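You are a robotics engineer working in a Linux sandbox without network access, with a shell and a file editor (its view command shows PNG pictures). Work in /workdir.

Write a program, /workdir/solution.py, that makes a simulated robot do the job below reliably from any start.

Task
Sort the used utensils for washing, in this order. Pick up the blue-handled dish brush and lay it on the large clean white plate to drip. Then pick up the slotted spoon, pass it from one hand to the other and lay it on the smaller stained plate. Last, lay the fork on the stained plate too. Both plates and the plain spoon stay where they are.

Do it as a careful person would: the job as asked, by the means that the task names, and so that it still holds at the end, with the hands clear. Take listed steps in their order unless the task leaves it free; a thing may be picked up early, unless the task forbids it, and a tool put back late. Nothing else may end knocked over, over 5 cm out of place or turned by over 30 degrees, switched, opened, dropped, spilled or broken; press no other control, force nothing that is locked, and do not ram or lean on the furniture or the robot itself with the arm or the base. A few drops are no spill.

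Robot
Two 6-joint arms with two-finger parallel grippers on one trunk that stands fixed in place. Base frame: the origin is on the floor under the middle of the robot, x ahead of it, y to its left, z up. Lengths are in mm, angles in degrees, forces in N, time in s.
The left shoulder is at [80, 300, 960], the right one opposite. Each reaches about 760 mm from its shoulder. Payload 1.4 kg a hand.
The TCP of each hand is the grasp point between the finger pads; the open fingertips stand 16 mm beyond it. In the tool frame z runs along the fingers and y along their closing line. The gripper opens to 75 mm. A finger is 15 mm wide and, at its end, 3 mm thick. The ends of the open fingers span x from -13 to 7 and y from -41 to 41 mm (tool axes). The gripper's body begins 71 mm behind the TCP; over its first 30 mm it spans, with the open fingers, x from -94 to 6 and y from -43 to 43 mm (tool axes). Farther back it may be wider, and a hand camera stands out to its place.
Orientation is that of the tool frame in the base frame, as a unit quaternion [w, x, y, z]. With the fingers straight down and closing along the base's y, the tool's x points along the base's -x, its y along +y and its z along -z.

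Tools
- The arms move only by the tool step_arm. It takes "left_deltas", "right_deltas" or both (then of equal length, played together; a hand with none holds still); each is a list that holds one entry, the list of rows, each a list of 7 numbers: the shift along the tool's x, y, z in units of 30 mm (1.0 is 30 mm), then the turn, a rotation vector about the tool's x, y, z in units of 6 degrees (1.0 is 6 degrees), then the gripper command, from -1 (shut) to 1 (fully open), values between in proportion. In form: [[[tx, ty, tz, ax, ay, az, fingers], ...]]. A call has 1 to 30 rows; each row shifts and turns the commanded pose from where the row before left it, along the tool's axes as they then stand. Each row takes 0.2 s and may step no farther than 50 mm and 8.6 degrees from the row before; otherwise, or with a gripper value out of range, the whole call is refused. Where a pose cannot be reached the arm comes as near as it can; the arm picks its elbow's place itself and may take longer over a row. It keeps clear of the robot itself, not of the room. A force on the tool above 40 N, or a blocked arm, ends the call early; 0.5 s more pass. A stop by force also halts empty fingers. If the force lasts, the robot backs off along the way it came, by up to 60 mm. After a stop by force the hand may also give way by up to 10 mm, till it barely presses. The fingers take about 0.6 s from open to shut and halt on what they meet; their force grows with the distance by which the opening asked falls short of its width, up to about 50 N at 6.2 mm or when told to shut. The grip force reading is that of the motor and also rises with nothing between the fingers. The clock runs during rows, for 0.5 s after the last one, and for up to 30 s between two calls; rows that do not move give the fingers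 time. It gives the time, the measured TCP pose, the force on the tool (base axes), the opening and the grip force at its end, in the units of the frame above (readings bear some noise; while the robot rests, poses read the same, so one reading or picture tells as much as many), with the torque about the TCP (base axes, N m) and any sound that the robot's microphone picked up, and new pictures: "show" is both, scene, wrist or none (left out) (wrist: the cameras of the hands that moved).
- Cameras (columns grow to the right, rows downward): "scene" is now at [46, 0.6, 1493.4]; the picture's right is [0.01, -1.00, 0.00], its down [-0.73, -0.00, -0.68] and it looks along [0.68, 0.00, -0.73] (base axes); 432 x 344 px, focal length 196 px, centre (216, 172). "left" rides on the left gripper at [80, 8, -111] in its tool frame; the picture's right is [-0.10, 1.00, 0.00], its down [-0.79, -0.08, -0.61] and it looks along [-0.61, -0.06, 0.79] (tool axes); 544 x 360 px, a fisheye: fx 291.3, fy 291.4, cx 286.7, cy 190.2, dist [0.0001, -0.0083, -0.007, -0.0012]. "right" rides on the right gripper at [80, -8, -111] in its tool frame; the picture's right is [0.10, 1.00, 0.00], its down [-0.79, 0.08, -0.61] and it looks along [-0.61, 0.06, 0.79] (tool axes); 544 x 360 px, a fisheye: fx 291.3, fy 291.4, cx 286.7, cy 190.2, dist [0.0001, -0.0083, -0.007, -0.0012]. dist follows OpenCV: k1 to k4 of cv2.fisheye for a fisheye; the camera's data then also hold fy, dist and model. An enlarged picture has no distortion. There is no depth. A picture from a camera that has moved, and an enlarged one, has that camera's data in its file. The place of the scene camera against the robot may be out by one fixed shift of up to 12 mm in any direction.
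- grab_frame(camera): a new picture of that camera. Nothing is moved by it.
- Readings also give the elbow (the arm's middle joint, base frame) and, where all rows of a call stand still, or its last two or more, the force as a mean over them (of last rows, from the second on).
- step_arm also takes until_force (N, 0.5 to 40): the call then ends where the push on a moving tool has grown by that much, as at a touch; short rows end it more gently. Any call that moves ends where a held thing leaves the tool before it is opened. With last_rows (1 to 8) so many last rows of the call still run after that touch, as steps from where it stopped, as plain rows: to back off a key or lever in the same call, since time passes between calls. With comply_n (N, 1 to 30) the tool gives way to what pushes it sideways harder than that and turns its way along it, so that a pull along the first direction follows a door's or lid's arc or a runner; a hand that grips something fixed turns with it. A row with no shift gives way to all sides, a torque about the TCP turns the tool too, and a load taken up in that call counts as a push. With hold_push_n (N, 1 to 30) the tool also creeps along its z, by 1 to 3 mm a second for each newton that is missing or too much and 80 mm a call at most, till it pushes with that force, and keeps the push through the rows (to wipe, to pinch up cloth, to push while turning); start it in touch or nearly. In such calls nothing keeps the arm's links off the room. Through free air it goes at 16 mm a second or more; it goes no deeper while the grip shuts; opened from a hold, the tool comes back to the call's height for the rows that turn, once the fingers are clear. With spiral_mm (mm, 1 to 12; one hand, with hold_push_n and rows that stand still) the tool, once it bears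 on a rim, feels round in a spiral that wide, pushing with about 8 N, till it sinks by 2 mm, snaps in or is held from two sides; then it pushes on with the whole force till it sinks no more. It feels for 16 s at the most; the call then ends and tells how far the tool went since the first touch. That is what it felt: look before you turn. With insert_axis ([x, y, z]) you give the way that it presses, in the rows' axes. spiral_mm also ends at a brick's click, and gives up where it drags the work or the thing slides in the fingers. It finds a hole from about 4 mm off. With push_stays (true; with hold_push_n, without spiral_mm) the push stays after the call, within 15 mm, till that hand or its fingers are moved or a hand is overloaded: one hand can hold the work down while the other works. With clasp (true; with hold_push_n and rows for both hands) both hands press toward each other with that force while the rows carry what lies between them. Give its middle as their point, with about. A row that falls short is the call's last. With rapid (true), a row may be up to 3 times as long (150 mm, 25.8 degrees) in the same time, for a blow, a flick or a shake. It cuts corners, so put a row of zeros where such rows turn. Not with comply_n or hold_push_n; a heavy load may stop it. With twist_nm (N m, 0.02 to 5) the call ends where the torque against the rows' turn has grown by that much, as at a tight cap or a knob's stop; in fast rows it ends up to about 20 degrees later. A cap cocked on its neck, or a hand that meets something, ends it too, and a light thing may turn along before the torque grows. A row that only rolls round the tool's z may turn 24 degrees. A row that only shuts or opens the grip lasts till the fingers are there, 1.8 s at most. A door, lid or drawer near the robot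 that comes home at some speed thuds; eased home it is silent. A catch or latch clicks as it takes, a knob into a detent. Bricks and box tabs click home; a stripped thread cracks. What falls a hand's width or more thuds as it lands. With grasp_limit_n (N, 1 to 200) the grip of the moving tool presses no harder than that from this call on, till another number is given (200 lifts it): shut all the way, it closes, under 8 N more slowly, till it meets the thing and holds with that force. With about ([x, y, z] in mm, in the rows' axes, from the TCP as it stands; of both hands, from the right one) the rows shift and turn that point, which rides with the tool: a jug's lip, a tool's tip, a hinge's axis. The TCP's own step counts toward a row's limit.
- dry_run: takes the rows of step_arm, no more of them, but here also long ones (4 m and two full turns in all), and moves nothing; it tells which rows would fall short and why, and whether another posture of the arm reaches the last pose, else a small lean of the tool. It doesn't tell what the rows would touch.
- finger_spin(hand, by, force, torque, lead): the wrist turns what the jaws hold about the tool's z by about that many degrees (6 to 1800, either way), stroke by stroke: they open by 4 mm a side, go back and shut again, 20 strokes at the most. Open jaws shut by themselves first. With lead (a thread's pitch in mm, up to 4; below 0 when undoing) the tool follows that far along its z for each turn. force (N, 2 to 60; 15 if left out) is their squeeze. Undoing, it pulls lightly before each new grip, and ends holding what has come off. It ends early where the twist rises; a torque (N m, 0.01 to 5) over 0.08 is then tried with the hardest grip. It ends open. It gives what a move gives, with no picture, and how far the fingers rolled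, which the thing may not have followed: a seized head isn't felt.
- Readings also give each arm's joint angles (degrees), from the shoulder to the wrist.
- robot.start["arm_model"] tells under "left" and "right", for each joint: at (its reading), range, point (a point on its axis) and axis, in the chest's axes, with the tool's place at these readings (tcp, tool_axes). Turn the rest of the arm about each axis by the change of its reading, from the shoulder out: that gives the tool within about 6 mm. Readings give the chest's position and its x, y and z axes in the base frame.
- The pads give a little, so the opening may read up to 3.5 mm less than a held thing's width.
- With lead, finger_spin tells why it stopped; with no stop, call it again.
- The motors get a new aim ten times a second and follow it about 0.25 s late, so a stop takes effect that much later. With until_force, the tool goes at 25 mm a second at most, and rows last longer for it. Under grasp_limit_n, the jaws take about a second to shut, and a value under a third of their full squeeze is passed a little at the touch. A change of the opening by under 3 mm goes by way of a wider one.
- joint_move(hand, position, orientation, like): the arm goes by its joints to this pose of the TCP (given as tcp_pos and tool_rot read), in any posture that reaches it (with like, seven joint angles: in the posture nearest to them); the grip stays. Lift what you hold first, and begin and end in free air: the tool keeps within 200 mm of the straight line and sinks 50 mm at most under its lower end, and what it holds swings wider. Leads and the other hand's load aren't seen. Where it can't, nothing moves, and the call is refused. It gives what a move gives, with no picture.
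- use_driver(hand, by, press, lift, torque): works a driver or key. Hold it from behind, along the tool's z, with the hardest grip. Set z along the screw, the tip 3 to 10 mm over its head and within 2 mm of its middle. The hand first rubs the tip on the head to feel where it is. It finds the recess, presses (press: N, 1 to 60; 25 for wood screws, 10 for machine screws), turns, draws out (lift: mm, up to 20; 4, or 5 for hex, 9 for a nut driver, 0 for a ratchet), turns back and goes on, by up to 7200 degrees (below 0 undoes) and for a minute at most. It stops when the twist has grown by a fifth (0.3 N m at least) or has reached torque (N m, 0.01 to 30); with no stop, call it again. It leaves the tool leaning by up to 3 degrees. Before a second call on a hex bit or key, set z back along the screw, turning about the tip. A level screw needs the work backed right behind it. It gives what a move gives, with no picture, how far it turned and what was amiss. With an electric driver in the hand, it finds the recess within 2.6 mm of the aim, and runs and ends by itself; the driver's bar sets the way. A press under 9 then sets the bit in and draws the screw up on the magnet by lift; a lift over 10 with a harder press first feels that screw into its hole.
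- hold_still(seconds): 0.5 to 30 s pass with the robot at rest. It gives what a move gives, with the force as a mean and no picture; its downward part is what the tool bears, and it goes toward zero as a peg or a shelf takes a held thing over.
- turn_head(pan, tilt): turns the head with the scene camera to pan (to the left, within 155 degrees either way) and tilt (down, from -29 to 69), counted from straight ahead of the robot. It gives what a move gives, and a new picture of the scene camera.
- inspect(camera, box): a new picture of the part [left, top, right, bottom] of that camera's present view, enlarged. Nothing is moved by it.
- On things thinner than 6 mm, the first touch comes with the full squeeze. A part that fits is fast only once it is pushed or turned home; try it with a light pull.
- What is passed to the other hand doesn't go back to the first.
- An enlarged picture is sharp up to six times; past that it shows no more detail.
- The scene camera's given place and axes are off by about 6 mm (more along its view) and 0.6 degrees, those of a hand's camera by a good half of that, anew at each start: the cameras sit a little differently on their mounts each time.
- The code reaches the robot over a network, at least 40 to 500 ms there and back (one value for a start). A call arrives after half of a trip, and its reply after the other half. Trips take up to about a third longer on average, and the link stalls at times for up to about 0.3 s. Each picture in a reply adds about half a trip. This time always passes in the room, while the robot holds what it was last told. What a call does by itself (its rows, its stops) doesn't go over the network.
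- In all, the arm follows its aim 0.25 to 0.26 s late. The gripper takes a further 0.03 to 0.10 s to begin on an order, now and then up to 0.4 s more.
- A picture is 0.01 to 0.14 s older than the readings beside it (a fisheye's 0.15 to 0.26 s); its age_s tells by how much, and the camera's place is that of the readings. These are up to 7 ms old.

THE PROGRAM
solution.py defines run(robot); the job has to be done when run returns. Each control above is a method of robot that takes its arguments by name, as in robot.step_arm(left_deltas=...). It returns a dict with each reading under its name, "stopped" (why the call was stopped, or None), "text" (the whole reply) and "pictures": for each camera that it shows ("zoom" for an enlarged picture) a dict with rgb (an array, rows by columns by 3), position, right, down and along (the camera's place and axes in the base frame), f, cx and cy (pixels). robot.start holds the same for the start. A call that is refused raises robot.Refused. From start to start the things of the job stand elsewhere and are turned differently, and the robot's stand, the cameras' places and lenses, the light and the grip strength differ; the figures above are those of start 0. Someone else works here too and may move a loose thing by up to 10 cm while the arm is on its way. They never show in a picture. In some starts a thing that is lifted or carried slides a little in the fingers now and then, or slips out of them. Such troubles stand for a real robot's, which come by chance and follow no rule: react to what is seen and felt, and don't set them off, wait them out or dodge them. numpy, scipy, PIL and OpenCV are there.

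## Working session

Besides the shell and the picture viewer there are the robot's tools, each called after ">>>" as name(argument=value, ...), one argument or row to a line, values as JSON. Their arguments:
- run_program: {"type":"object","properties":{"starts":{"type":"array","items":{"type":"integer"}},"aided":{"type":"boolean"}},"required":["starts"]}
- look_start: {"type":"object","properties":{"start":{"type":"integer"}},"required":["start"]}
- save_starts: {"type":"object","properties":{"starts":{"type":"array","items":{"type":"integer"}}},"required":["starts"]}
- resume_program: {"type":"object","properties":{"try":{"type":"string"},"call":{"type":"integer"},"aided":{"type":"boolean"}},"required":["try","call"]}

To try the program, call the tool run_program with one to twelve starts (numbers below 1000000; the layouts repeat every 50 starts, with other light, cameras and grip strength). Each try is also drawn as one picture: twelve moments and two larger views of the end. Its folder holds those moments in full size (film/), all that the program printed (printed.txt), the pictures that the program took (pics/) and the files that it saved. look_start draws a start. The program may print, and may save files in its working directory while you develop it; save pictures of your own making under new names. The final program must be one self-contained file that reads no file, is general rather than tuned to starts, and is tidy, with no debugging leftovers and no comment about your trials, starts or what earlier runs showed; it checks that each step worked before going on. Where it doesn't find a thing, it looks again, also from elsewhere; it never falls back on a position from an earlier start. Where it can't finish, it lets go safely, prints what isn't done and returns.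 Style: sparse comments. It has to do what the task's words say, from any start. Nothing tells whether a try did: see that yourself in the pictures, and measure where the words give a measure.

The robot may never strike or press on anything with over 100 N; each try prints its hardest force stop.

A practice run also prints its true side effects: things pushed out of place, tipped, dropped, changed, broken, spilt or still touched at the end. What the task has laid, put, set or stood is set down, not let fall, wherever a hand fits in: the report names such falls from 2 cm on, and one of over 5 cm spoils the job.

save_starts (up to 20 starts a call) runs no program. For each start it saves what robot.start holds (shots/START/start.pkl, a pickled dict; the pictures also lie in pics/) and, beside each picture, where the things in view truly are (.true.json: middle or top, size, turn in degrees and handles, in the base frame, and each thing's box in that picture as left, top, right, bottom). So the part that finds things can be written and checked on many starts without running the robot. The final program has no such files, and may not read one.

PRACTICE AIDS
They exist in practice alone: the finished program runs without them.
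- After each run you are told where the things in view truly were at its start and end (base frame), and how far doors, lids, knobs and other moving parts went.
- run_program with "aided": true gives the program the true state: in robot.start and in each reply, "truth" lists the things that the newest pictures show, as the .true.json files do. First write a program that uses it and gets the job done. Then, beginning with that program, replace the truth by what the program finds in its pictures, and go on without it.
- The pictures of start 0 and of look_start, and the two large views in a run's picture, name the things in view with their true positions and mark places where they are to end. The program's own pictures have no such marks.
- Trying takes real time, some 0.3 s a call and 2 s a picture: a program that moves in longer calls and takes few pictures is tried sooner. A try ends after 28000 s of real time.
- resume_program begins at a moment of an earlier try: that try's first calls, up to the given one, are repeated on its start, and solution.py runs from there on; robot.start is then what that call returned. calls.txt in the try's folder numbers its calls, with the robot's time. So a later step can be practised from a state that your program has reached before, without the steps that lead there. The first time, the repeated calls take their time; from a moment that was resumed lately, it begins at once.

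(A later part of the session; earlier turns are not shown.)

```bash
cd /workdir; ls runs/004_start0 runs/004_start0/*/; grep -v -E '^(right_|chest|head)' runs/004_start0/printed.txt | cut -c1-420 | head -150; cat runs/004_start0/calls.txt | cut -c1-150 | tail
```

```text
runs/004_start0:
calls.txt
film
film.png
pics
printed.txt
solution.py

runs/004_start0/film/:
00_0s.png
01_6s.png
02_11s.png
03_11s.png
04_17s.png
05_23s.png
06_29s.png
07_35s.png
08_41s.png
09_41s.png
10_46s.png
11_49s.png

runs/004_start0/pics/:
000_left.json
000_left.png
000_right.json
000_right.png
000_scene.json
000_scene.png
040_left.json
040_left.png
040_scene.json
040_scene.png
041_zoom.json
041_zoom.png
042_zoom.json
042_zoom.png
043_zoom.json
043_zoom.png
044_zoom.json
044_zoom.png
046_scene.json
046_scene.png
047_left.json
047_left.png
['Refused', 'start']
--- zero
time: 1.2
left_tcp_pos: [304.9, 298.0, 1032.8]
left_tool_rot: [-0.001, 0.004, 1.0, -0.002]
left_ft_force: [-0.4, -0.3, -0.5]
left_mean force: [-0.14, 0.1, -0.23]
left_ft_torque: [-0.02, -0.03, 0.0]
left_width: 74.9
left_gripper_force: 0.1
left_joint angles: [0.3, 4.8, 0.0, 87.5, 87.8, 89.8, -0.2]
left_elbow: [102.1, 298.4, 1220.6]
left joints allow a turn about the tool's z of: [110.0, -110.0]
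['stopped', 'text', 'time', 'left_tcp_pos', 'left_tool_rot', 'left_ft_force', 'left_mean force', 'left_ft_torque', 'left_width', 'left_gripper_force', 'left_joint angles', 'left_elbow', 'right_tcp_pos', 'right_tool_rot', 'right_ft_force', 'right_mean force', 'right_ft_torque', 'right_width', 'right_gripper_force', 'right_joint angles', 'right_elbow', "left joints allow a turn about the tool's z of", 'chest position',
[ 304.9  298.  1032.8]
3.7 [322.9, 298.2, 1031.3] [-0.002, 0.004, 1.0, -0.002] [-5.4, 0.2, -4.2]
4.9 [340.9, 297.5, 1029.2] [0.0, 0.004, 1.0, -0.002] [-3.1, 0.0, -1.9]
6.1 [351.5, 297.7, 1028.6] [0.005, 0.004, 1.0, -0.002] [-1.7, -0.3, -0.1]
z 7.4 [351.5, 297.7, 1028.6] [0.005, 0.004, 1.0, -0.002] [-2.0, -0.2, -0.1]
z 8.7 [351.5, 297.7, 1028.6] [0.005, 0.004, 1.0, -0.002] [-2.2, 0.4, -0.7]
z 10.1 [351.6, 297.7, 1028.6] [0.005, 0.004, 1.0, -0.002] [-2.2, -0.5, 0.6]
z 11.5 [351.6, 297.7, 1028.6] [0.005, 0.004, 1.0, -0.002] [-1.0, -0.2, -1.2]
d1 12.6 [352.7, 297.6, 1028.3] [0.008, 0.005, 1.0, -0.002] [-0.6, -0.7, 0.5]
d1 13.7 [353.4, 297.5, 1027.7] [0.009, 0.005, 1.0, -0.002] [1.3, -0.3, 1.0]
d1 14.9 [353.3, 297.5, 1026.9] [0.009, 0.005, 1.0, -0.002] [4.4, 0.2, 3.8]
d1 16.0 [352.9, 298.2, 1025.1] [0.007, 0.004, 1.0, -0.002] [1.5, -1.6, 2.5]
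d1 17.1 [353.4, 297.9, 1025.0] [0.008, 0.005, 1.0, -0.002] [1.8, 0.6, 1.6]
d1 18.3 [353.0, 298.1, 1023.1] [0.006, 0.003, 1.0, -0.002] [1.4, 0.1, 2.0]
d1 19.4 [353.9, 298.3, 1022.8] [0.008, 0.003, 1.0, -0.002] [1.7, -1.1, 1.8]
d1 20.7 [354.5, 298.5, 1022.2] [0.009, 0.003, 1.0, -0.002] [0.8, -0.2, 1.7]
u1 21.8 [354.5, 298.6, 1022.3] [0.009, 0.003, 1.0, -0.002] [-1.3, -0.9, -0.3]
u1 23.1 [354.5, 298.6, 1022.2] [0.009, 0.003, 1.0, -0.002] [0.7, -0.5, 0.2]
u1 24.2 [354.0, 298.4, 1022.6] [0.008, 0.003, 1.0, -0.002] [-3.3, -0.3, -2.6]
u1 25.3 [353.9, 298.5, 1022.8] [0.008, 0.003, 1.0, -0.002] [2.2, -0.2, 0.5]
u1 26.5 [353.5, 298.5, 1023.5] [0.007, 0.003, 1.0, -0.002] [-2.4, 0.3, -2.3]
u1 27.7 [353.9, 298.4, 1026.1] [0.009, 0.003, 1.0, -0.002] [-2.7, -0.8, -2.4]
u1 28.9 [353.9, 298.4, 1026.2] [0.009, 0.003, 1.0, -0.002] [-3.3, -0.1, -2.4]
u1 30.1 [353.7, 298.2, 1027.2] [0.009, 0.003, 1.0, -0.002] [-4.2, -0.1, -2.4]
y1 31.2 [353.2, 298.7, 1027.2] [0.008, 0.003, 1.0, -0.002] [-2.8, -2.1, -1.4]
y1 32.3 [353.0, 299.3, 1027.4] [0.008, 0.003, 1.0, -0.002] [-2.4, 0.3, -2.2]
y1 33.5 [353.1, 300.4, 1027.5] [0.008, 0.003, 1.0, -0.002] [-2.9, -1.2, -1.2]
y1 34.6 [353.1, 300.6, 1027.3] [0.008, 0.003, 1.0, -0.002] [-3.2, -0.8, -2.8]
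y1 35.8 [353.2, 301.6, 1027.4] [0.008, 0.004, 1.0, -0.002] [-3.4, -0.6, -1.5]
y1 37.0 [353.2, 303.3, 1027.4] [0.008, 0.003, 1.0, -0.002] [-3.2, -1.2, -3.0]
y1 38.2 [353.2, 304.1, 1027.4] [0.008, 0.003, 1.0, -0.002] [-3.4, -0.2, -2.1]
y1 39.3 [353.3, 306.0, 1027.6] [0.008, 0.003, 1.0, -0.002] [-3.8, -0.8, -2.1]
--- left
time: 41.0
left_tcp_pos: [353.8, 397.1, 1024.7]
left_tool_rot: [0.009, 0.003, 1.0, 0.002]
left_ft_force: [-4.7, -1.2, -2.0]
left_ft_torque: [0.06, -0.01, 0.02]
left_width: 74.9
left_gripper_force: 0.0
left_joint angles: [-16.1, 17.9, 0.0, 73.4, 87.8, 89.9, -16.4]
left_elbow: [157.4, 328.9, 1209.6]
left hand out of reach, approached as far as the arm can: row 4 (row 4: joint 4 at its end (1 is at the shoulder); short by 31.0 mm and 0.0 degrees)
left joints allow a turn about the tool's z of: [100.0, -140.0]
--- insp
2.86 times; it has an f, cx and cy of its own
{'position': array([ 272.1,  403.5, 1133.9]), 'right': array([0.1026, 0.9947, 0.0049]), 'down': array([ 0.7751, -0.083 ,  0.6263]), 'along': array([ 0.6234, -0.0604, -0.7796]), 'f': 834.5, 'cx': 261.0, 'cy': 303.6, 'age_s': 0.192, 'rgb': (544, 544, 3)}
--- insp
4.30 times; it has an f, cx and cy of its own
{'position': array([4.6000e+01, 6.0000e-01, 1.4934e+03]), 'right': array([ 0.0066, -1.    ,  0.    ]), 'down': array([-0.7296, -0.0048, -0.6838]), 'along': array([ 0.6838,  0.0045, -0.7296]), 'f': 844.4, 'cx': 69.8, 'cy': 94.6, 'age_s': 0.04, 'rgb': (344, 432, 3)}
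--- dry
left hand would fall short: row 1 (row 1: joint 4 at its end (1 is at the shoulder); short by 290.0 mm and 0.0 degrees; no clear posture reaches the last pose from here)
['stopped', 'text', 'left hand would fall short', 'truth', 'pictures']
--- head
time: 46.3
left_tcp_pos: [354.0, 397.2, 1024.9]
left_tool_rot: [0.009, 0.003, 1.0, 0.002]
left_ft_force: [-4.4, -1.5, -2.4]
left_ft_torque: [0.03, 0.0, 0.05]
left_width: 74.9
left_gripper_force: 0.0
left_joint angles: [-16.1, 17.9, 0.0, 73.3, 87.8, 89.9, -16.4]
left_elbow: [157.4, 328.9, 1209.6]
--- shut
time: 48.2
left_tcp_pos: [354.2, 396.9, 1024.8]
left_tool_rot: [0.01, 0.004, 1.0, 0.0]
left_ft_force: [-1.9, -0.1, -1.1]
left_mean force: [-2.01, -0.79, -1.42]
left_ft_torque: [-0.02, 0.02, 0.0]
left_width: 0.3
left_gripper_force: 38.2
left_joint angles: [-16.1, 17.9, 0.0, 73.3, 87.7, 89.7, -16.5]
left_elbow: [157.4, 328.9, 1209.6]
left joints allow a turn about the tool's z of: [100.0, -140.0]
[{'name': 'dish brush', 'centre': [533.0, -226.0, 888.0], 'size': [250.0, 50.0, 39.0], 'yaw': 11.0, 'tilt': 0, 'foot_top_z': [868.0, 907.0], 'handles': [[469.0, -239.0, 881.0]]}, {'name': 'dinner plate', 'centre': [525.0, -449.0, 880.0], 'size': [270.0, 266.0, 25.0], 'yaw': -10.0, 'tilt': 0, 'foot_top_z': [868.0, 893.0]}, {'name': 'slotted spoon', 'centre': [553.0, -51.0, 878.0], 'size': [188.0, 48.0, 20.0], 'yaw': 1
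32 38.2 s step_arm
33 39.3 s step_arm
34 41.0 s step_arm
35 41.9 s inspect
36 42.5 s inspect
37 43.2 s inspect
38 43.9 s inspect
39 44.5 s dry_run
40 46.3 s turn_head
41 48.2 s step_arm
```

View /workdir/runs/004_start0/film.png

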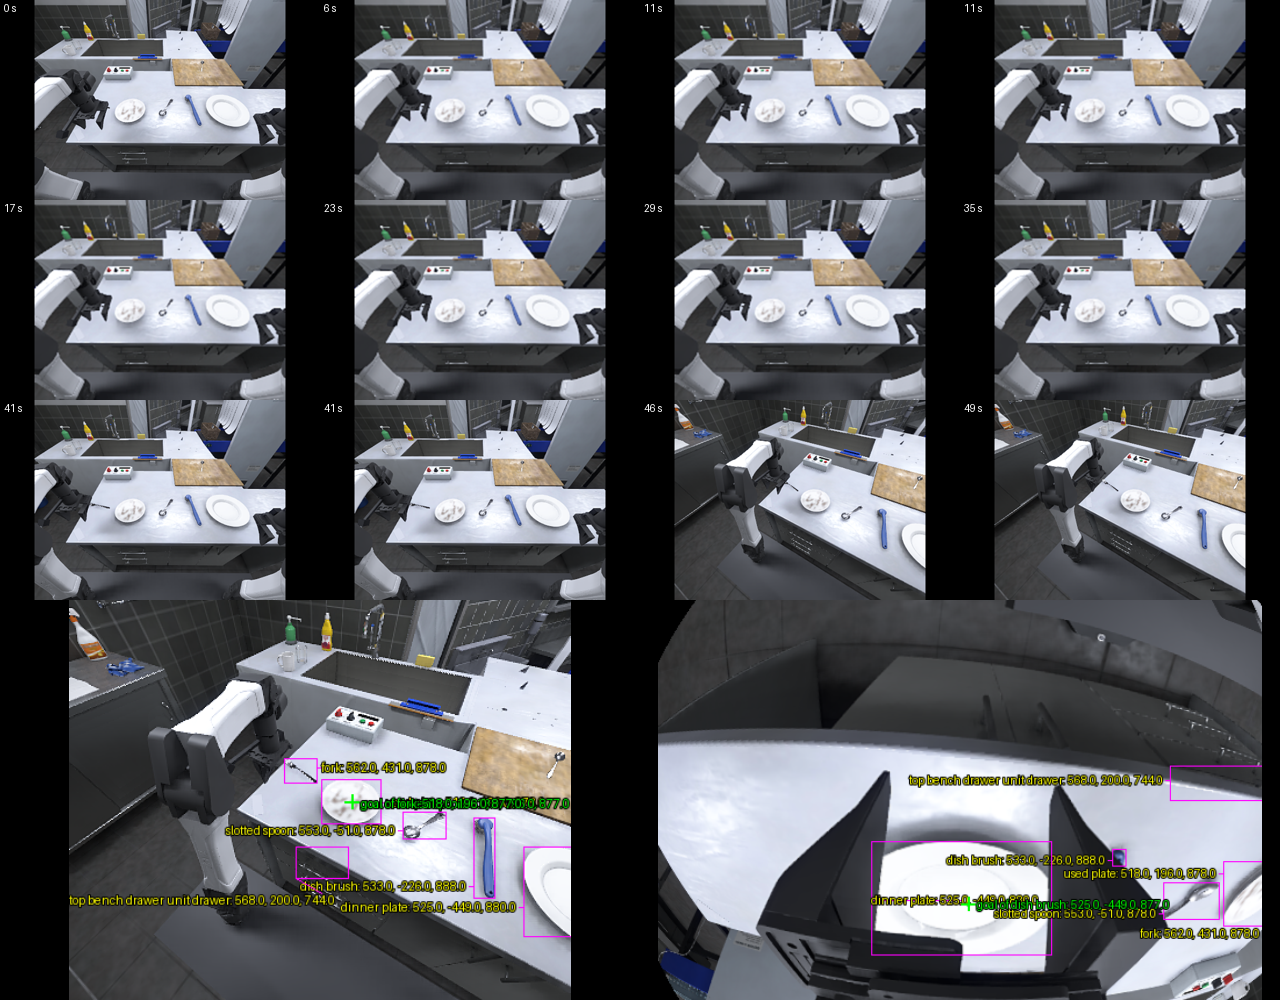

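```bash
cd /workdir; cat > dev/mont.py <<'E'
import sys,cv2,numpy as np
def mont(files,out,cols=3,scale=1.0,label=True):
    ims=[cv2.imread(f) if isinstance(f,str) else f for f in files]
    ims=[cv2.resize(i,None,fx=scale,fy=scale,interpolation=cv2.INTER_AREA if scale<1 else cv2.INTER_CUBIC) for i in ims]
    H=max(i.shape[0] for i in ims);W=max(i.shape[1] for i in ims)
    rows=-(-len(ims)//cols)
    M=np.zeros((rows*H,cols*W,3),np.uint8)
    for k,i in enumerate(ims):
        if label and isinstance(files[k],str): cv2.putText(i,files[k].split('/')[-1][:-4],(3,12),0,.4,(0,255,255),1)
        M[k//cols*H:k//cols*H+i.shape[0],k%cols*W:k%cols*W+i.shape[1]]=i
    cv2.imwrite(out,M)
if __name__=='__main__':
    mont(sys.argv[4:],sys.argv[1],int(sys.argv[2]),float(sys.argv[3]))
E
P=runs/004_start0/pics; python3 dev/mont.py dev/v.png 3 1 $P/040_left.png $P/047_left.png $P/041_zoom.png $P/042_zoom.png $P/043_zoom.png $P/044_zoom.png
```

```text
(no output)
```

View /workdir/dev/v.png

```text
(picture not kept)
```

```bash
cd /workdir; cat > dev/k0.py <<'E'
import pickle,numpy as np
from scipy.spatial.transform import Rotation as Rot
np.set_printoptions(precision=2,suppress=True,linewidth=160)
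for s in [0,1,3,4,8,12]:
    st=pickle.load(open(f'shots/{s}/start.pkl','rb'))
    for h in ['left','right']:
        m=st['arm_model'][h]
        P=np.array(m['point']);A=np.array(m['axis']);at=np.array(m['at'])
        tcp=np.array(m['tcp']);R=np.array(m['tool_axes']).T
        # go to the zero config
        ref=np.array([0,0,0,90,0,90,0.])
        P=P.copy();A=A.copy()
        for i in range(7):
            if i==2: continue
            Ri=Rot.from_rotvec(A[i]/np.linalg.norm(A[i])*np.radians(ref[i]-at[i])).as_matrix()
            P[i+1:]=(P[i+1:]-P[i])@Ri.T+P[i];A[i+1:]=A[i+1:]@Ri.T
            tcp=Ri@(tcp-P[i])+P[i];R=Ri@R
        print(s,h,st[h+'_tcp_pos'],st[h+'_tool_rot'],at)
        if s in(0,3):print(np.hstack([P,A]),tcp,'\n',R)
    print(st['pictures']['scene']['position'],st['head pan, tilt'],st['pictures']['scene']['f'],st['pictures']['left']['f'],st['pictures']['left']['cx'],st['pictures']['left']['cy'],st['pictures']['left']['dist'],st['chest position'])
for s in range(40):
    st=pickle.load(open(f'shots/{s}/start.pkl','rb'))
    print(s,st['left_tcp_pos'],st['right_tcp_pos'],st['left_tool_rot'],st['right_tool_rot'],st['pictures']['scene']['f'],st['pictures']['left']['f'],st['pictures']['left']['cx'],st['pictures']['left']['cy'],st['pictures']['left']['rgb'].shape,st['chest position'])
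E
python3 dev/k0.py
```

```text
0 left [304.9, 298.2, 1032.8] [-0.001, 0.004, 1.0, -0.002] [ 0.28  4.79  0.   87.52 87.77 89.76 -0.18]
[[ 60.   300.   -40.9    0.     0.    -1.  ]
 [ 80.   300.     0.     0.     1.     0.  ]
 [ 80.   300.     0.     0.     0.     0.  ]
 [ 79.95 300.01 264.02   0.     1.    -0.  ]
 [325.04 300.01 324.05   0.     1.    -0.  ]
 [399.08 300.01 363.45   0.    -0.     1.  ]
 [434.34 299.96 324.    -1.    -0.     0.  ]] [565.4  300.05 279.98] 
 [[-0. -0.  1.]
 [ 0.  1.  0.]
 [-1.  0. -0.]]
0 right [236.6, -463.0, 1034.8] [-0.001, 0.002, 1.0, -0.005] [-36.21   1.35   0.    90.75  87.64  90.53 -35.99]
[[  60.   -300.    -40.9     0.      0.      1.  ]
 [  80.04 -299.95    0.     -0.      1.      0.  ]
 [  80.04 -299.95    0.      0.      0.      0.  ]
 [  80.04 -299.98  263.97   -0.      1.     -0.  ]
 [ 325.   -299.97  323.99   -0.      1.     -0.  ]
 [ 398.98 -299.96  363.44   -0.     -0.     -1.  ]
 [ 434.31 -300.    324.01    1.     -0.     -0.  ]] [ 565.29 -299.94  280.05] 
 [[ 0.  0.  1.]
 [-0.  1. -0.]
 [-1. -0. -0.]]
[  46.     0.6 1493.4] [0.4, 46.9] 196.4 291.3 286.7 190.2 [ 0.   -0.01 -0.01 -0.  ] [-0.1, -0.0, 959.8]
1 left [303.0, 301.6, 1033.0] [-0.006, 0.001, 1.0, 0.002] [-0.2   4.92  0.   87.49 88.3  90.21 -0.28]
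1 right [236.8, -463.4, 1034.7] [0.0, 0.003, 1.0, -0.006] [-36.2    1.34   0.    90.75  87.53  90.56 -35.89]
[  39.7   -5.2 1485.2] [-3.5, 52.1] 170.1 291.3 286.7 190.2 [ 0.   -0.01 -0.01 -0.  ] [0.0, -0.0, 960.0]
3 left [305.7, 300.7, 885.7] [0.0, -0.002, 1.0, -0.002] [ -0.31   7.86   0.   118.15  53.98  89.77  -0.15]
[[ 60.   300.   -40.9    0.     0.    -1.  ]
 [ 80.   299.99   0.     0.     1.     0.  ]
 [ 80.   299.99   0.     0.     0.     0.  ]
 [ 80.   300.   263.98   0.     1.     0.  ]
 [325.03 300.03 324.01   0.     1.    -0.  ]
 [399.04 300.02 363.5   -0.     0.     1.  ]
 [434.33 299.97 323.99  -1.     0.    -0.  ]] [565.33 300.02 279.97] 
 [[ 0.  0.  1.]
 [-0.  1. -0.]
 [-1. -0.  0.]]
3 right [308.0, -300.3, 885.0] [0.006, -0.004, 1.0, -0.003] [  0.26   7.76   0.   118.31  53.21  90.39  -0.22]
[[  60.   -300.    -40.9     0.      0.      1.  ]
 [  80.   -299.99    0.      0.      1.      0.  ]
 [  80.   -299.99    0.      0.      0.      0.  ]
 [  80.05 -299.95  264.02    0.      1.     -0.  ]
 [ 325.03 -300.01  323.95    0.      1.      0.  ]
 [ 399.04 -300.    363.43   -0.     -0.     -1.  ]
 [ 434.34 -299.98  323.98    1.      0.     -0.  ]] [ 565.3  -300.03  279.92] 
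 [[-0. -0.  1.]
 [ 0.  1.  0.]
 [-1. -0. -0.]]
[  35.3  -15.  1481.4] [-10.4, 54.7] 183.7 291.3 286.7 190.2 [ 0.   -0.01 -0.01 -0.  ] [-0.0, 0.1, 960.0]
4 left [305.7, 300.3, 884.4] [0.001, 0.0, 1.0, -0.004] [ -0.27   7.96   0.   118.38  53.6   89.61  -0.28]
4 right [303.0, -300.2, 883.9] [-0.006, -0.002, 1.0, -0.002] [  0.16   8.1    0.   118.4   54.18  90.25  -0.08]
[  27.7   -1.9 1472.4] [-1.5, 61.3] 198.5 291.3 286.7 190.2 [ 0.   -0.01 -0.01 -0.  ] [-0.1, 0.1, 960.0]
8 left [306.7, 300.0, 884.9] [0.003, 0.004, 1.0, 0.004] [  0.33   7.91   0.   118.23  53.61  90.49  -0.18]
8 right [306.2, -301.2, 884.5] [0.001, 0.0, 1.0, 0.001] [ -0.31   7.94   0.   118.33  53.59  89.85  -0.26]
[  30.3    9.3 1475.3] [6.9, 59.1] 179.2 291.3 286.7 190.2 [ 0.   -0.01 -0.01 -0.  ] [-0.1, 0.0, 960.1]
12 left [306.3, 300.3, 884.7] [0.002, 0.001, 1.0, -0.003] [ -0.26   7.89   0.   118.29  53.63  89.66  -0.32]
12 right [305.5, -300.0, 884.4] [0.0, 0.0, 1.0, 0.003] [ -0.25   7.9    0.   118.41  53.64  89.57  -0.22]
[  31.8  -11.7 1477.1] [-8.5, 57.8] 218.5 291.3 286.7 190.2 [ 0.   -0.01 -0.01 -0.  ] [0.1, -0.1, 959.9]
0 [304.9, 298.2, 1032.8] [236.6, -463.0, 1034.8] [-0.001, 0.004, 1.0, -0.002] [-0.001, 0.002, 1.0, -0.005] 196.4 291.3 286.7 190.2 (360, 544, 3) [-0.1, -0.0, 959.8]
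1 [303.0, 301.6, 1033.0] [236.8, -463.4, 1034.7] [-0.006, 0.001, 1.0, 0.002] [0.0, 0.003, 1.0, -0.006] 170.1 291.3 286.7 190.2 (360, 544, 3) [0.0, -0.0, 960.0]
2 [306.3, 298.3, 1032.1] [234.4, -461.2, 1034.1] [0.001, 0.004, 1.0, -0.003] [-0.007, 0.003, 1.0, 0.0] 196.9 291.3 286.7 190.2 (360, 544, 3) [-0.1, 0.0, 960.0]
3 [305.7, 300.7, 885.7] [308.0, -300.3, 885.0] [0.0, -0.002, 1.0, -0.002] [0.006, -0.004, 1.0, -0.003] 183.7 291.3 286.7 190.2 (360, 544, 3) [-0.0, 0.1, 960.0]
4 [305.7, 300.3, 884.4] [303.0, -300.2, 883.9] [0.001, 0.0, 1.0, -0.004] [-0.006, -0.002, 1.0, -0.002] 198.5 291.3 286.7 190.2 (360, 544, 3) [-0.1, 0.1, 960.0]
5 [305.5, 300.5, 1032.8] [236.1, -463.3, 1034.4] [0.0, 0.004, 1.0, 0.003] [-0.002, 0.003, 1.0, -0.005] 194.5 291.3 286.7 190.2 (360, 544, 3) [-0.1, 0.0, 959.9]
6 [306.0, 302.4, 1033.1] [237.9, -461.4, 1034.1] [0.002, -0.001, 1.0, 0.003] [0.003, 0.003, 1.0, 0.001] 188.0 291.3 286.7 190.2 (360, 544, 3) [0.1, 0.0, 960.0]
7 [306.0, 300.3, 1033.5] [242.0, -465.4, 1034.4] [0.003, 0.005, 1.0, 0.003] [0.012, 0.0, 1.0, -0.01] 192.0 291.3 286.7 190.2 (360, 544, 3) [0.1, -0.1, 960.0]
8 [306.7, 300.0, 884.9] [306.2, -301.2, 884.5] [0.003, 0.004, 1.0, 0.004] [0.001, 0.0, 1.0, 0.001] 179.2 291.3 286.7 190.2 (360, 544, 3) [-0.1, 0.0, 960.1]
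9 [306.0, 302.4, 1032.0] [236.4, -463.2, 1034.7] [0.002, 0.0, 1.0, 0.003] [0.0, 0.002, 1.0, -0.005] 208.1 291.3 286.7 190.2 (360, 544, 3) [-0.0, -0.0, 960.0]
10 [308.7, 302.0, 1032.9] [236.3, -463.4, 1034.5] [0.008, 0.0, 1.0, 0.003] [-0.002, 0.003, 1.0, -0.005] 175.5 291.3 286.7 190.2 (360, 544, 3) [-0.0, -0.0, 960.2]
11 [303.4, 298.0, 1032.6] [234.5, -460.7, 1034.4] [-0.007, 0.005, 1.0, -0.004] [-0.005, 0.004, 1.0, 0.001] 169.3 291.3 286.7 190.2 (360, 544, 3) [0.0, -0.0, 960.1]
12 [306.3, 300.3, 884.7] [305.5, -300.0, 884.4] [0.002, 0.001, 1.0, -0.003] [0.0, 0.0, 1.0, 0.003] 218.5 291.3 286.7 190.2 (360, 544, 3) [0.1, -0.1, 959.9]
13 [305.9, 302.5, 884.6] [302.7, -300.3, 884.2] [0.001, -0.001, 1.0, 0.003] [-0.006, -0.003, 1.0, -0.004] 208.5 291.3 286.7 190.2 (360, 544, 3) [0.2, 0.0, 959.9]
14 [307.5, 297.4, 885.0] [305.7, -300.2, 884.3] [0.004, 0.005, 1.0, -0.003] [0.0, -0.002, 1.0, 0.003] 169.6 291.3 286.7 190.2 (360, 544, 3) [-0.1, -0.1, 960.1]
15 [304.6, 298.1, 1032.0] [236.6, -463.3, 1034.7] [-0.004, 0.003, 1.0, -0.003] [-0.001, 0.002, 1.0, -0.006] 188.1 291.3 286.7 190.2 (360, 544, 3) [-0.0, 0.1, 960.0]
16 [306.8, 297.7, 885.4] [307.0, -300.1, 884.2] [0.003, 0.004, 1.0, -0.004] [0.003, -0.004, 1.0, -0.003] 183.3 291.3 286.7 190.2 (360, 544, 3) [-0.1, -0.1, 959.7]
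17 [306.4, 302.4, 1033.6] [237.4, -462.4, 1034.5] [0.003, -0.001, 1.0, 0.004] [0.002, 0.003, 1.0, -0.002] 166.7 291.3 286.7 190.2 (360, 544, 3) [0.0, 0.0, 959.9]
18 [306.8, 302.5, 884.9] [307.0, -300.5, 884.5] [0.003, -0.001, 1.0, 0.003] [0.003, -0.007, 1.0, -0.003] 170.0 291.3 286.7 190.2 (360, 544, 3) [0.0, -0.0, 960.1]
19 [302.9, 300.0, 1032.4] [236.8, -462.4, 1033.8] [-0.008, 0.006, 1.0, 0.003] [-0.001, 0.002, 1.0, -0.002] 172.7 291.3 286.7 190.2 (360, 544, 3) [-0.0, -0.1, 959.8]
20 [307.7, 301.1, 884.5] [305.2, -299.9, 883.8] [0.004, -0.001, 1.0, -0.003] [-0.001, -0.004, 1.0, -0.003] 172.1 291.3 286.7 190.2 (360, 544, 3) [0.0, 0.1, 959.9]
21 [305.6, 297.8, 1033.4] [238.3, -461.5, 1034.3] [0.002, 0.005, 1.0, -0.003] [0.004, 0.003, 1.0, 0.0] 163.8 291.3 286.7 190.2 (360, 544, 3) [0.0, 0.0, 960.0]
22 [298.4, 246.7, 1033.9] [236.6, -464.3, 1034.6] [0.001, 0.0, 1.0, 0.003] [0.001, 0.0, 1.0, -0.004] 195.4 291.3 286.7 190.2 (360, 544, 3) [0.1, 0.0, 960.1]
23 [306.2, 301.3, 1032.8] [236.9, -463.4, 1034.6] [0.001, 0.002, 1.0, 0.003] [0.0, 0.001, 1.0, -0.006] 188.9 291.3 286.7 190.2 (360, 544, 3) [-0.3, 0.1, 960.0]
24 [306.2, 300.4, 1032.6] [237.2, -463.5, 1034.8] [0.001, 0.004, 1.0, 0.004] [0.001, 0.002, 1.0, -0.006] 209.6 291.3 286.7 190.2 (360, 544, 3) [0.1, -0.1, 960.0]
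25 [305.9, 300.5, 885.3] [307.1, -302.3, 884.4] [0.001, 0.004, 1.0, 0.003] [0.004, -0.001, 1.0, -0.002] 195.9 291.3 286.7 190.2 (360, 544, 3) [-0.0, -0.0, 959.9]
26 [306.5, 300.3, 884.6] [307.2, -299.8, 883.8] [0.003, 0.0, 1.0, -0.003] [0.004, -0.004, 1.0, -0.003] 207.3 291.3 286.7 190.2 (360, 544, 3) [-0.0, -0.1, 960.1]
27 [305.4, 299.8, 884.5] [305.8, -300.1, 883.9] [0.001, 0.002, 1.0, -0.003] [0.0, -0.004, 1.0, -0.003] 210.9 291.3 286.7 190.2 (360, 544, 3) [-0.0, 0.0, 960.1]
28 [306.1, 302.4, 1032.2] [237.2, -463.2, 1035.0] [0.002, -0.001, 1.0, 0.004] [0.001, 0.002, 1.0, -0.005] 168.7 291.3 286.7 190.2 (360, 544, 3) [-0.1, -0.1, 960.1]
29 [305.0, 297.8, 1033.1] [237.9, -461.7, 1034.1] [-0.001, 0.003, 1.0, -0.004] [0.003, 0.003, 1.0, -0.001] 219.2 291.3 286.7 190.2 (360, 544, 3) [-0.1, -0.1, 959.9]
30 [305.1, 301.9, 1033.2] [236.8, -463.1, 1034.6] [0.0, 0.0, 1.0, 0.002] [0.0, 0.002, 1.0, -0.005] 178.3 291.3 286.7 190.2 (360, 544, 3) [0.2, -0.0, 960.2]
31 [305.4, 301.3, 1032.9] [236.9, -462.5, 1034.9] [-0.001, 0.004, 1.0, 0.004] [0.0, 0.003, 1.0, -0.003] 188.4 291.3 286.7 190.2 (360, 544, 3) [0.0, 0.1, 959.9]
32 [307.8, 298.0, 885.1] [307.7, -297.9, 884.4] [0.005, 0.004, 1.0, -0.003] [0.004, -0.005, 1.0, 0.003] 169.7 291.3 286.7 190.2 (360, 544, 3) [-0.1, -0.0, 960.1]
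33 [305.9, 299.8, 1033.6] [238.1, -462.8, 1034.3] [0.002, 0.006, 1.0, 0.004] [0.004, 0.001, 1.0, -0.003] 171.0 291.3 286.7 190.2 (360, 544, 3) [0.1, 0.2, 960.1]
34 [306.6, 300.1, 1032.2] [237.0, -462.1, 1034.0] [0.002, 0.004, 1.0, 0.003] [0.0, 0.003, 1.0, -0.002] 178.3 291.3 286.7 190.2 (360, 544, 3) [-0.1, -0.0, 960.3]
35 [306.3, 301.1, 1033.4] [236.7, -462.3, 1033.9] [0.004, 0.002, 1.0, 0.003] [0.0, 0.003, 1.0, -0.002] 224.0 291.3 286.7 190.2 (360, 544, 3) [0.1, 0.1, 960.0]
36 [305.0, 302.5, 885.1] [306.3, -300.4, 884.3] [-0.001, 0.0, 1.0, 0.003] [0.002, -0.001, 1.0, 0.003] 181.4 291.3 286.7 190.2 (360, 544, 3) [0.1, -0.0, 960.3]
37 [305.9, 297.8, 1033.0] [236.8, -463.0, 1034.8] [0.001, 0.004, 1.0, -0.004] [0.0, 0.003, 1.0, -0.005] 208.4 291.3 286.7 190.2 (360, 544, 3) [0.0, 0.0, 960.2]
38 [306.2, 301.1, 1033.2] [236.7, -461.6, 1033.8] [0.002, 0.003, 1.0, 0.003] [-0.001, 0.003, 1.0, -0.001] 175.0 291.3 286.7 190.2 (360, 544, 3) [0.0, 0.1, 960.0]
39 [306.8, 299.5, 885.9] [306.1, -299.1, 884.4] [0.003, 0.005, 1.0, 0.002] [0.002, -0.005, 1.0, -0.001] 188.1 291.3 286.7 190.2 (360, 544, 3) [-0.1, 0.1, 960.0]
```

```bash
cd /workdir; cat > dev/kin.py <<'E'
import numpy as np
from scipy.spatial.transform import Rotation as Rot
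LO=np.array([-148,-88,2,-88,2,-118.]);HI=np.array([173,118,175,88,178,118.])
def rx(a): c,s=np.cos(a),np.sin(a); return np.array([[1,0,0],[0,c,-s],[0,s,c]])
def ry(a): c,s=np.cos(a),np.sin(a); return np.array([[c,0,s],[0,1,0],[-s,0,c]])
def rz(a): c,s=np.cos(a),np.sin(a); return np.array([[c,-s,0],[s,c,0],[0,0,1]])
T0=np.array([[0,0,1],[0,1,0],[-1,0,0.]])
def fk(h,q):
    s=1 if h=='right' else -1
    q=np.radians(q)
    R=rz(s*q[0]);p=np.array([60,-300*s,960.])+R@[20,0,0]
    R=R@ry(q[1]);p=p+R@[0,0,264]
    R=R@ry(q[2]-np.pi/2);p=p+R@[245,0,60]
    R=R@ry(q[3]);p=p+R@[74,0,0]
    R=R@rz(-s*(q[4]-np.pi/2))@rx(s*q[5])@T0
    return p+R@[44,0,166.3],R
def ik(h,p,R):
    s=1 if h=='right' else -1
    w=p-R@[44,0,166.3]-[60,-300*s,960]
    a=np.arctan2(w[1],w[0])
    M=rz(-a)@R@T0.T
    d=M[:,0]
    yaw=np.arcsin(np.clip(d[1],-1,1));pit=np.arctan2(-d[2],d[0])
    N=rz(-yaw)@ry(-pit)@M
    roll=np.arctan2(N[2,1],N[1,1])
    r=np.hypot(w[0],w[1])-20-74*np.cos(pit);z=w[2]+74*np.sin(pit)
    l1,l2=264,np.hypot(245,60);D=np.hypot(r,z)
    c=(D*D-l1*l1-l2*l2)/(2*l1*l2)
    if abs(c)>1: return None
    b=np.arccos(c)
    q2=np.arctan2(r,z)-np.arctan2(l2*np.sin(b),l1+l2*c)
    q3=b+np.arctan2(60,245)
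    return np.degrees([s*a,q2,q3,pit-q2-q3+np.pi/2,np.pi/2-s*yaw,s*roll])
def margin(h,p,R):
    q=ik(h,p,R)
    if q is None: return -99
    lo=LO.copy();lo[2]=25
    return min((q-lo).min(),(HI-q).min())
def tool(yaw,lean,side=0):
    return rz(np.radians(yaw))@rx(np.radians(side))@ry(np.radians(90-lean))@T0
if __name__=='__main__':
    import pickle,json
    np.set_printoptions(precision=2,suppress=True,linewidth=160)
    for s in (0,3):
        st=pickle.load(open(f'shots/{s}/start.pkl','rb'))
        for h in ('left','right'):
            q=np.delete(st[h+'_joint angles'],2);p,R=fk(h,q);print(p,st[h+'_tcp_pos'],ik(h,p,R),q)
    for s in range(40):
        d={}
        for c in ['scene','left','right']:
            for t in json.load(open(f'shots/{s}/pics/000_{c}.true.json'))['things']: d[t['name']]=t
        out=f'{s:2d} '
        for n,h in (('slotted spoon','right'),('dish brush','right'),('fork','left')):
            t=d[n];c=np.array(t['centre']);y=t['yaw'];u=rz(np.radians(y))[:,0]
            best=None
            for fl in (0,180):
                off={'slotted spoon':(-65,25),'dish brush':(-20,-20),'fork':(-10,-10)}[n][fl>0]
                p=c+u*off;p[2]=882
                for lean in range(-20,60,2):
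                    for side in range(-30,31,2):
                        cost=abs(lean)+3*abs(side)+max(0,lean-34)*10
                        if best and cost>=best[0]: continue
                        if margin(h,p,tool(y+fl,lean,side))>2: best=(cost,fl,lean,side)
            out+=f'{n[:5]} {c[:2]} {y:5.0f} {best[1:] if best else None} | '
        print(out)
E
python3 dev/kin.py
```

```text
[ 304.88  298.29 1032.97] [304.9, 298.2, 1032.8] [ 0.3  4.8 87.5 87.8 89.8 -0.2] [ 0.3  4.8 87.5 87.8 89.8 -0.2]
[ 236.48 -463.01 1034.66] [236.6, -463.0, 1034.8] [-36.2   1.3  90.8  87.6  90.5 -36. ] [-36.2   1.3  90.8  87.6  90.5 -36. ]
[305.17 300.78 885.4 ] [305.7, 300.7, 885.7] [ -0.3   7.9 118.2  54.   89.8  -0.1] [ -0.3   7.9 118.2  54.   89.8  -0.1]
[ 308.08 -300.02  884.87] [308.0, -300.3, 885.0] [  0.3   7.8 118.3  53.2  90.4  -0.2] [  0.3   7.8 118.3  53.2  90.4  -0.2]
 0 slott [553. -51.]   151 (180, 26, 0) | dish  [ 533. -226.]    11 (0, 0, 0) | fork [562. 431.]    78 (180, 0, 0) | 
 1 slott [636. -40.]     0 (0, 28, 0) | dish  [ 616. -130.]     0 (0, 26, 0) | fork [523. 461.]   134 (0, 0, 0) | 
 2 slott [574.  27.]   167 (180, 34, 6) | dish  [ 626. -130.]     0 (0, 28, 0) | fork [507. 354.]  -179 (180, 2, 0) | 
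 3 slott [648. -38.]    -4 (0, 34, 0) | dish  [ 616. -160.]     4 (0, 22, 0) | fork [505. 319.]   -14 (0, 0, 0) | 
 4 slott [449. -73.]   -29 (0, 0, 0) | dish  [ 449. -180.]     0 (0, 0, 0) | fork [522. 323.]   -21 (0, 0, 0) | 
 5 slott [643. -40.]     0 (0, 30, 0) | dish  [ 623. -130.]     0 (0, 26, 0) | fork [549. 472.]   -36 (0, 14, 0) | 
 6 slott [652. -40.]     0 (0, 32, 0) | dish  [ 632. -130.]     0 (0, 28, 0) | fork [512. 411.]   131 (0, 0, 0) | 
 7 slott [483. -58.]     1 (0, 0, 0) | dish  [ 484. -131.]  -176 (180, 4, 0) | fork [409. 454.]    94 (0, 0, 0) | 
 8 slott [606. -57.]   166 (180, 32, 0) | dish  [ 584. -167.]   171 (180, 24, 0) | fork [496. 327.]   -61 (0, 0, 0) | 
 9 slott [643. -40.]     0 (0, 30, 0) | dish  [ 623. -130.]     0 (0, 26, 0) | fork [483. 388.]  -104 (0, 0, 0) | 
10 slott [419. -40.]     0 (0, 0, 0) | dish  [ 466. -152.]    -6 (0, 0, 0) | fork [499. 412.]   179 (180, 2, 0) | 
11 slott [384. -48.]    15 (0, 0, 0) | dish  [ 432. -186.]    -4 (0, 0, 0) | fork [438. 383.]    -7 (0, 0, 0) | 
12 slott [557. -40.]     0 (0, 12, 0) | dish  [ 572. -116.]  -176 (180, 26, 0) | fork [475. 354.]     3 (0, 0, 0) | 
13 slott [526.   3.]    -3 (0, 12, 0) | dish  [ 637. -161.]  -156 (180, 36, 0) | fork [512. 394.]   -59 (0, 0, 0) | 
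14 slott [468. -17.]   -18 (0, 0, 0) | dish  [ 550. -126.]     0 (0, 10, 0) | fork [422. 419.]    20 (0, 0, 0) | 
15 slott [496. -39.]  -178 (180, 6, 0) | dish  [ 502. -128.]     1 (0, 0, 0) | fork [443. 459.]    12 (0, 0, 0) | 
16 slott [570. -54.]     0 (0, 12, 0) | dish  [ 488. -128.]   178 (180, 4, 0) | fork [581. 362.]   -25 (0, 14, 0) | 
17 slott [427.  35.]   -17 (0, 0, 0) | dish  [445. -85.]   178 (180, 0, 0) | fork [440. 430.]   -59 (0, 0, 0) | 
18 slott [623.  32.]  -167 (180, 34, 20) | dish  [582. -80.]     0 (0, 22, 0) | fork [440. 440.]   -24 (0, 0, 0) | 
19 slott [538.   4.]     5 (0, 12, 0) | dish  [576. -80.]     0 (0, 20, 0) | fork [512. 490.]    62 (0, 4, 0) | 
20 slott [516.  42.]    11 (0, 14, 0) | dish  [533. -97.]  -169 (180, 18, 0) | fork [496. 405.]    16 (0, 0, 0) | 
21 slott [492. -35.]  -178 (180, 6, 0) | dish  [ 526. -128.]    10 (0, 4, 0) | fork [410. 441.]   151 (180, 0, 0) | 
22 slott [552. -90.]     0 (0, 4, 0) | dish  [ 532. -180.]     0 (0, 2, 0) | fork [411. 355.]    42 (0, 0, 0) | 
23 slott [630.  10.]     0 (0, 34, 0) | dish  [610. -80.]     0 (0, 28, 0) | fork [482. 455.]     4 (0, 0, 0) | 
24 slott [514. -11.]   176 (180, 16, 0) | dish  [456. -80.]     0 (0, 0, 0) | fork [484. 479.]   140 (0, 0, 0) | 
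25 slott [477. 112.]   -26 (0, 0, 18) | dish  [597. -33.]    -4 (0, 32, 0) | fork [437. 440.]   -78 (0, 0, 0) | 
26 slott [570. -35.]  -147 (180, 22, 0) | dish  [ 538. -172.]  -172 (180, 14, 0) | fork [439. 437.]  -175 (180, 0, 0) | 
27 slott [609.  14.]   162 (180, 34, 14) | dish  [600. -96.]  -179 (180, 34, 0) | fork [442. 414.]   116 (0, 0, 0) | 
28 slott [455.  56.]  -170 (180, 12, 0) | dish  [ 427. -117.]    11 (0, 0, 0) | fork [436. 431.]  -106 (180, 0, 0) | 
29 slott [653. -40.]     0 (0, 32, 0) | dish  [ 633. -130.]     0 (0, 28, 0) | fork [540. 325.]    19 (0, 2, 0) | 
30 slott [643. -40.]     0 (0, 30, 0) | dish  [ 623. -130.]     0 (0, 26, 0) | fork [556. 407.]  -117 (180, 14, 0) | 
31 slott [528. -89.]   178 (180, 8, 0) | dish  [ 574. -211.]   155 (180, 20, 0) | fork [471. 430.]    24 (0, 0, 0) | 
32 slott [656. -40.]     0 (0, 34, 0) | dish  [ 636. -130.]     0 (0, 30, 0) | fork [587. 423.]    84 (180, -10, 2) | 
33 slott [544.  -8.]  -175 (180, 22, 0) | dish  [ 515. -103.]   172 (180, 14, 0) | fork [464. 442.]    82 (0, 0, 0) | 
34 slott [504. -94.]     7 (0, 0, 0) | dish  [ 500. -175.]     0 (0, 0, 0) | fork [535. 321.]   161 (180, 6, 0) | 
35 slott [647. -40.]     0 (0, 32, 0) | dish  [ 627. -130.]     0 (0, 28, 0) | fork [563. 432.]    87 (180, -2, 0) | 
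36 slott [631. -36.]  -168 (180, 34, 0) | dish  [ 573. -147.]   177 (180, 24, 0) | fork [476. 450.]  -122 (180, 0, 0) | 
37 slott [642. -40.]     0 (0, 30, 0) | dish  [ 622. -130.]     0 (0, 26, 0) | fork [511. 431.]    92 (0, 0, 0) | 
38 slott [528.  52.]     6 (0, 18, 0) | dish  [555. -95.]   158 (180, 26, 0) | fork [442. 456.]  -135 (180, 0, 0) | 
39 slott [618. -91.]    -1 (0, 20, 0) | dish  [ 511. -228.]   168 (180, 4, 0) | fork [501. 372.]  -178 (180, 0, 0) | 
```

```bash
cd /workdir; sed '/^if __name__/,$d' dev/kin.py > dev/base.py; cat >> dev/base.py <<'E'
import cv2,pickle
np.set_printoptions(precision=1,suppress=True,linewidth=160)
class Bot:
    def __init__(s,robot):
        s.robot=robot;s.r=robot.start;s.grip={'left':1,'right':1};s.log=[]
        s.truth={t['name']:t for t in s.r.get('truth',[])}
    def upd(s,r):
        if 'left_tcp_pos' in r: s.r=r
        for t in r.get('truth',[]) or []: s.truth[t['name']]=t
        return r
    def pose(s,h):
        q=s.r[h+'_tool_rot']
        return np.array(s.r[h+'_tcp_pos']),Rot.from_quat([q[1],q[2],q[3],q[0]]).as_matrix()
    def q(s,h): return np.delete(s.r[h+'_joint angles'],2)
    def rows(s,h,path):
        p,R=s.pose(h);out=[]
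        for p2,R2 in path:
            out.append([*(R.T@(p2-p)/30),*(Rot.from_matrix(R.T@R2).as_rotvec(degrees=True)/6),s.grip[h]]);p,R=p2,R2
        return [[float(x) for x in r] for r in out]
    def line(s,h,p2,R2=None,step=30,ast=6):
        p,R=s.pose(h);R2=R if R2 is None else R2;p2=np.array(p2,float)
        rv=Rot.from_matrix(R2@R.T).as_rotvec()
        n=int(max(1,np.ceil(np.linalg.norm(p2-p)/step),np.ceil(np.degrees(np.linalg.norm(rv))/ast)))
        return [(p+(p2-p)*k/n,Rot.from_rotvec(rv*k/n).as_matrix()@R) for k in range(1,n+1)]
    def play(s,h,path,**k):
        rows=s.rows(h,path)
        for i in range(0,len(rows),30):
            r=s.upd(s.robot.step_arm(**{h+'_deltas':[rows[i:i+30]]},**k))
            if r['stopped']: print('STOP',r['stopped']);break
        for l in r['text'].split('\n'):
            if 'reach' in l or 'short' in l or 'clear' in l: print(l)
        return r
    def go(s,h,p,R=None,step=30,**k): return s.play(h,s.line(h,p,R,step),**k)
    def goj(s,h,p,R,**k):
        q0=s.q(h);q1=ik(h,np.array(p,float),R)
        if margin(h,np.array(p,float),R)<0: print('unreachable',p,q1);return None
        n=1
        while True:
            path=[fk(h,q0+(q1-q0)*k/n) for k in range(1,n+1)]
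            rows=np.array(s.rows(h,path))
            if np.linalg.norm(rows[:,:3],axis=1).max()<1.2 and np.linalg.norm(rows[:,3:6],axis=1).max()<1.2: break
            n+=1
        r=s.play(h,path,**k)
        pp,RR=s.pose(h);print(h,'err',pp-p,Rot.from_matrix(RR@R.T).as_rotvec(degrees=True),'q',s.q(h),'F',s.r[h+'_ft_force'])
        return r
    def fingers(s,h,w,**k):
        s.grip[h]=float(np.clip(w/37.5-1,-1,1))
        return s.upd(s.robot.step_arm(**{h+'_deltas':[[[0,0,0,0,0,0,s.grip[h]]]]},**k))
    def rec(s,tag,r,cam):
        s.upd(r);s.log.append(dict(tag=tag,pic=r['pictures'][cam],r={k:v for k,v in s.r.items() if k not in('pictures','text')},truth=r.get('truth')));return r['pictures'][cam]
    def grab(s,cam,tag=''): return s.rec(tag or cam,s.robot.grab_frame(camera=cam),cam)
    def zoom(s,cam,box,tag=''): return s.rec(tag or cam+'zoom',s.robot.inspect(camera=cam,box=[int(round(b)) for b in box]),'zoom')
    def save(s): pickle.dump(s.log,open('log.pkl','wb'))
def proj(pic,P):
    d=np.asarray(P,float)-pic['position'];x,y,z=d@pic['right'],d@pic['down'],d@pic['along']
    if pic.get('model')=='fisheye':
        r=np.hypot(x,y)+1e-9;t=np.arctan2(r,z);k=pic['dist'];td=t*(1+k[0]*t**2+k[1]*t**4+k[2]*t**6+k[3]*t**8)
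        return np.stack([pic['cx']+pic['f']*td*x/r,pic['cy']+pic['fy']*td*y/r],-1)
    return np.stack([pic['cx']+pic['f']*x/z,pic['cy']+pic['f']*y/z],-1)
def boxat(pic,P,hw,hh):
    u,v=proj(pic,P);H,W=pic['rgb'].shape[:2]
    u=np.clip(u,hw,W-hw);v=np.clip(v,hh,H-hh)
    return [u-hw,v-hh,u+hw,v+hh]
E
cat dev/base.py > solution.py; cat >> solution.py <<'E'
def run(robot):
    b=Bot(robot);T=b.truth
    sc=b.upd(robot.turn_head(pan=0,tilt=50))['pictures']['scene']
    h='right'
    sp=np.array(T['slotted spoon']['centre']);br=np.array(T['dish brush']['centre']);pl=np.array(T['dinner plate']['centre']);up=np.array(T['used plate']['centre'])
    for p,R in [((330,-380,1030),tool(0,10)),((420,-300,1030),tool(0,20)),((480,-200,1030),tool(20,30)),((500,-100,1000),tool(20,35)),((480,-60,960),tool(-30,25)),((450,-150,1000),tool(60,10)),((450,-250,980),tool(-60,10)),((450,-300,1000),tool(0,10)),((500,-50,1000),tool(90,45)),((450,-50,1050),tool(90,60))]:
        if b.goj(h,p,R) is None: continue
        b.grab(h)
    b.zoom('scene',boxat(sc,b.pose(h)[0]+[0,-80,60],60,48))
    b.goj(h,(450,-50,1100),tool(90,90)@rz(np.radians(90)))
    b.zoom('scene',boxat(sc,b.pose(h)[0]+[0,-80,0],70,56))
    b.goj(h,(450,-50,1100),tool(90,90)@rz(np.radians(-90)))
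    b.zoom('scene',boxat(sc,b.pose(h)[0]+[0,-80,0],70,56))
    b.goj(h,(450,-50,1100),tool(90,90))
    b.zoom('scene',boxat(sc,b.pose(h)[0]+[0,-80,0],70,56))
    b.goj(h,(330,-380,1030),tool(0,10))
    h='left'
    for p,R in [((380,300,1030),tool(0,10)),((440,300,1000),tool(0,20)),((480,200,1030),tool(-20,30)),((450,150,1000),tool(-60,20)),((450,350,980),tool(60,10)),((500,420,960),tool(78,0)),((500,50,1000),tool(-90,45))]:
        if b.goj(h,p,R) is None: continue
        b.grab(h)
    b.save()
E
```

```text
(no output)
```

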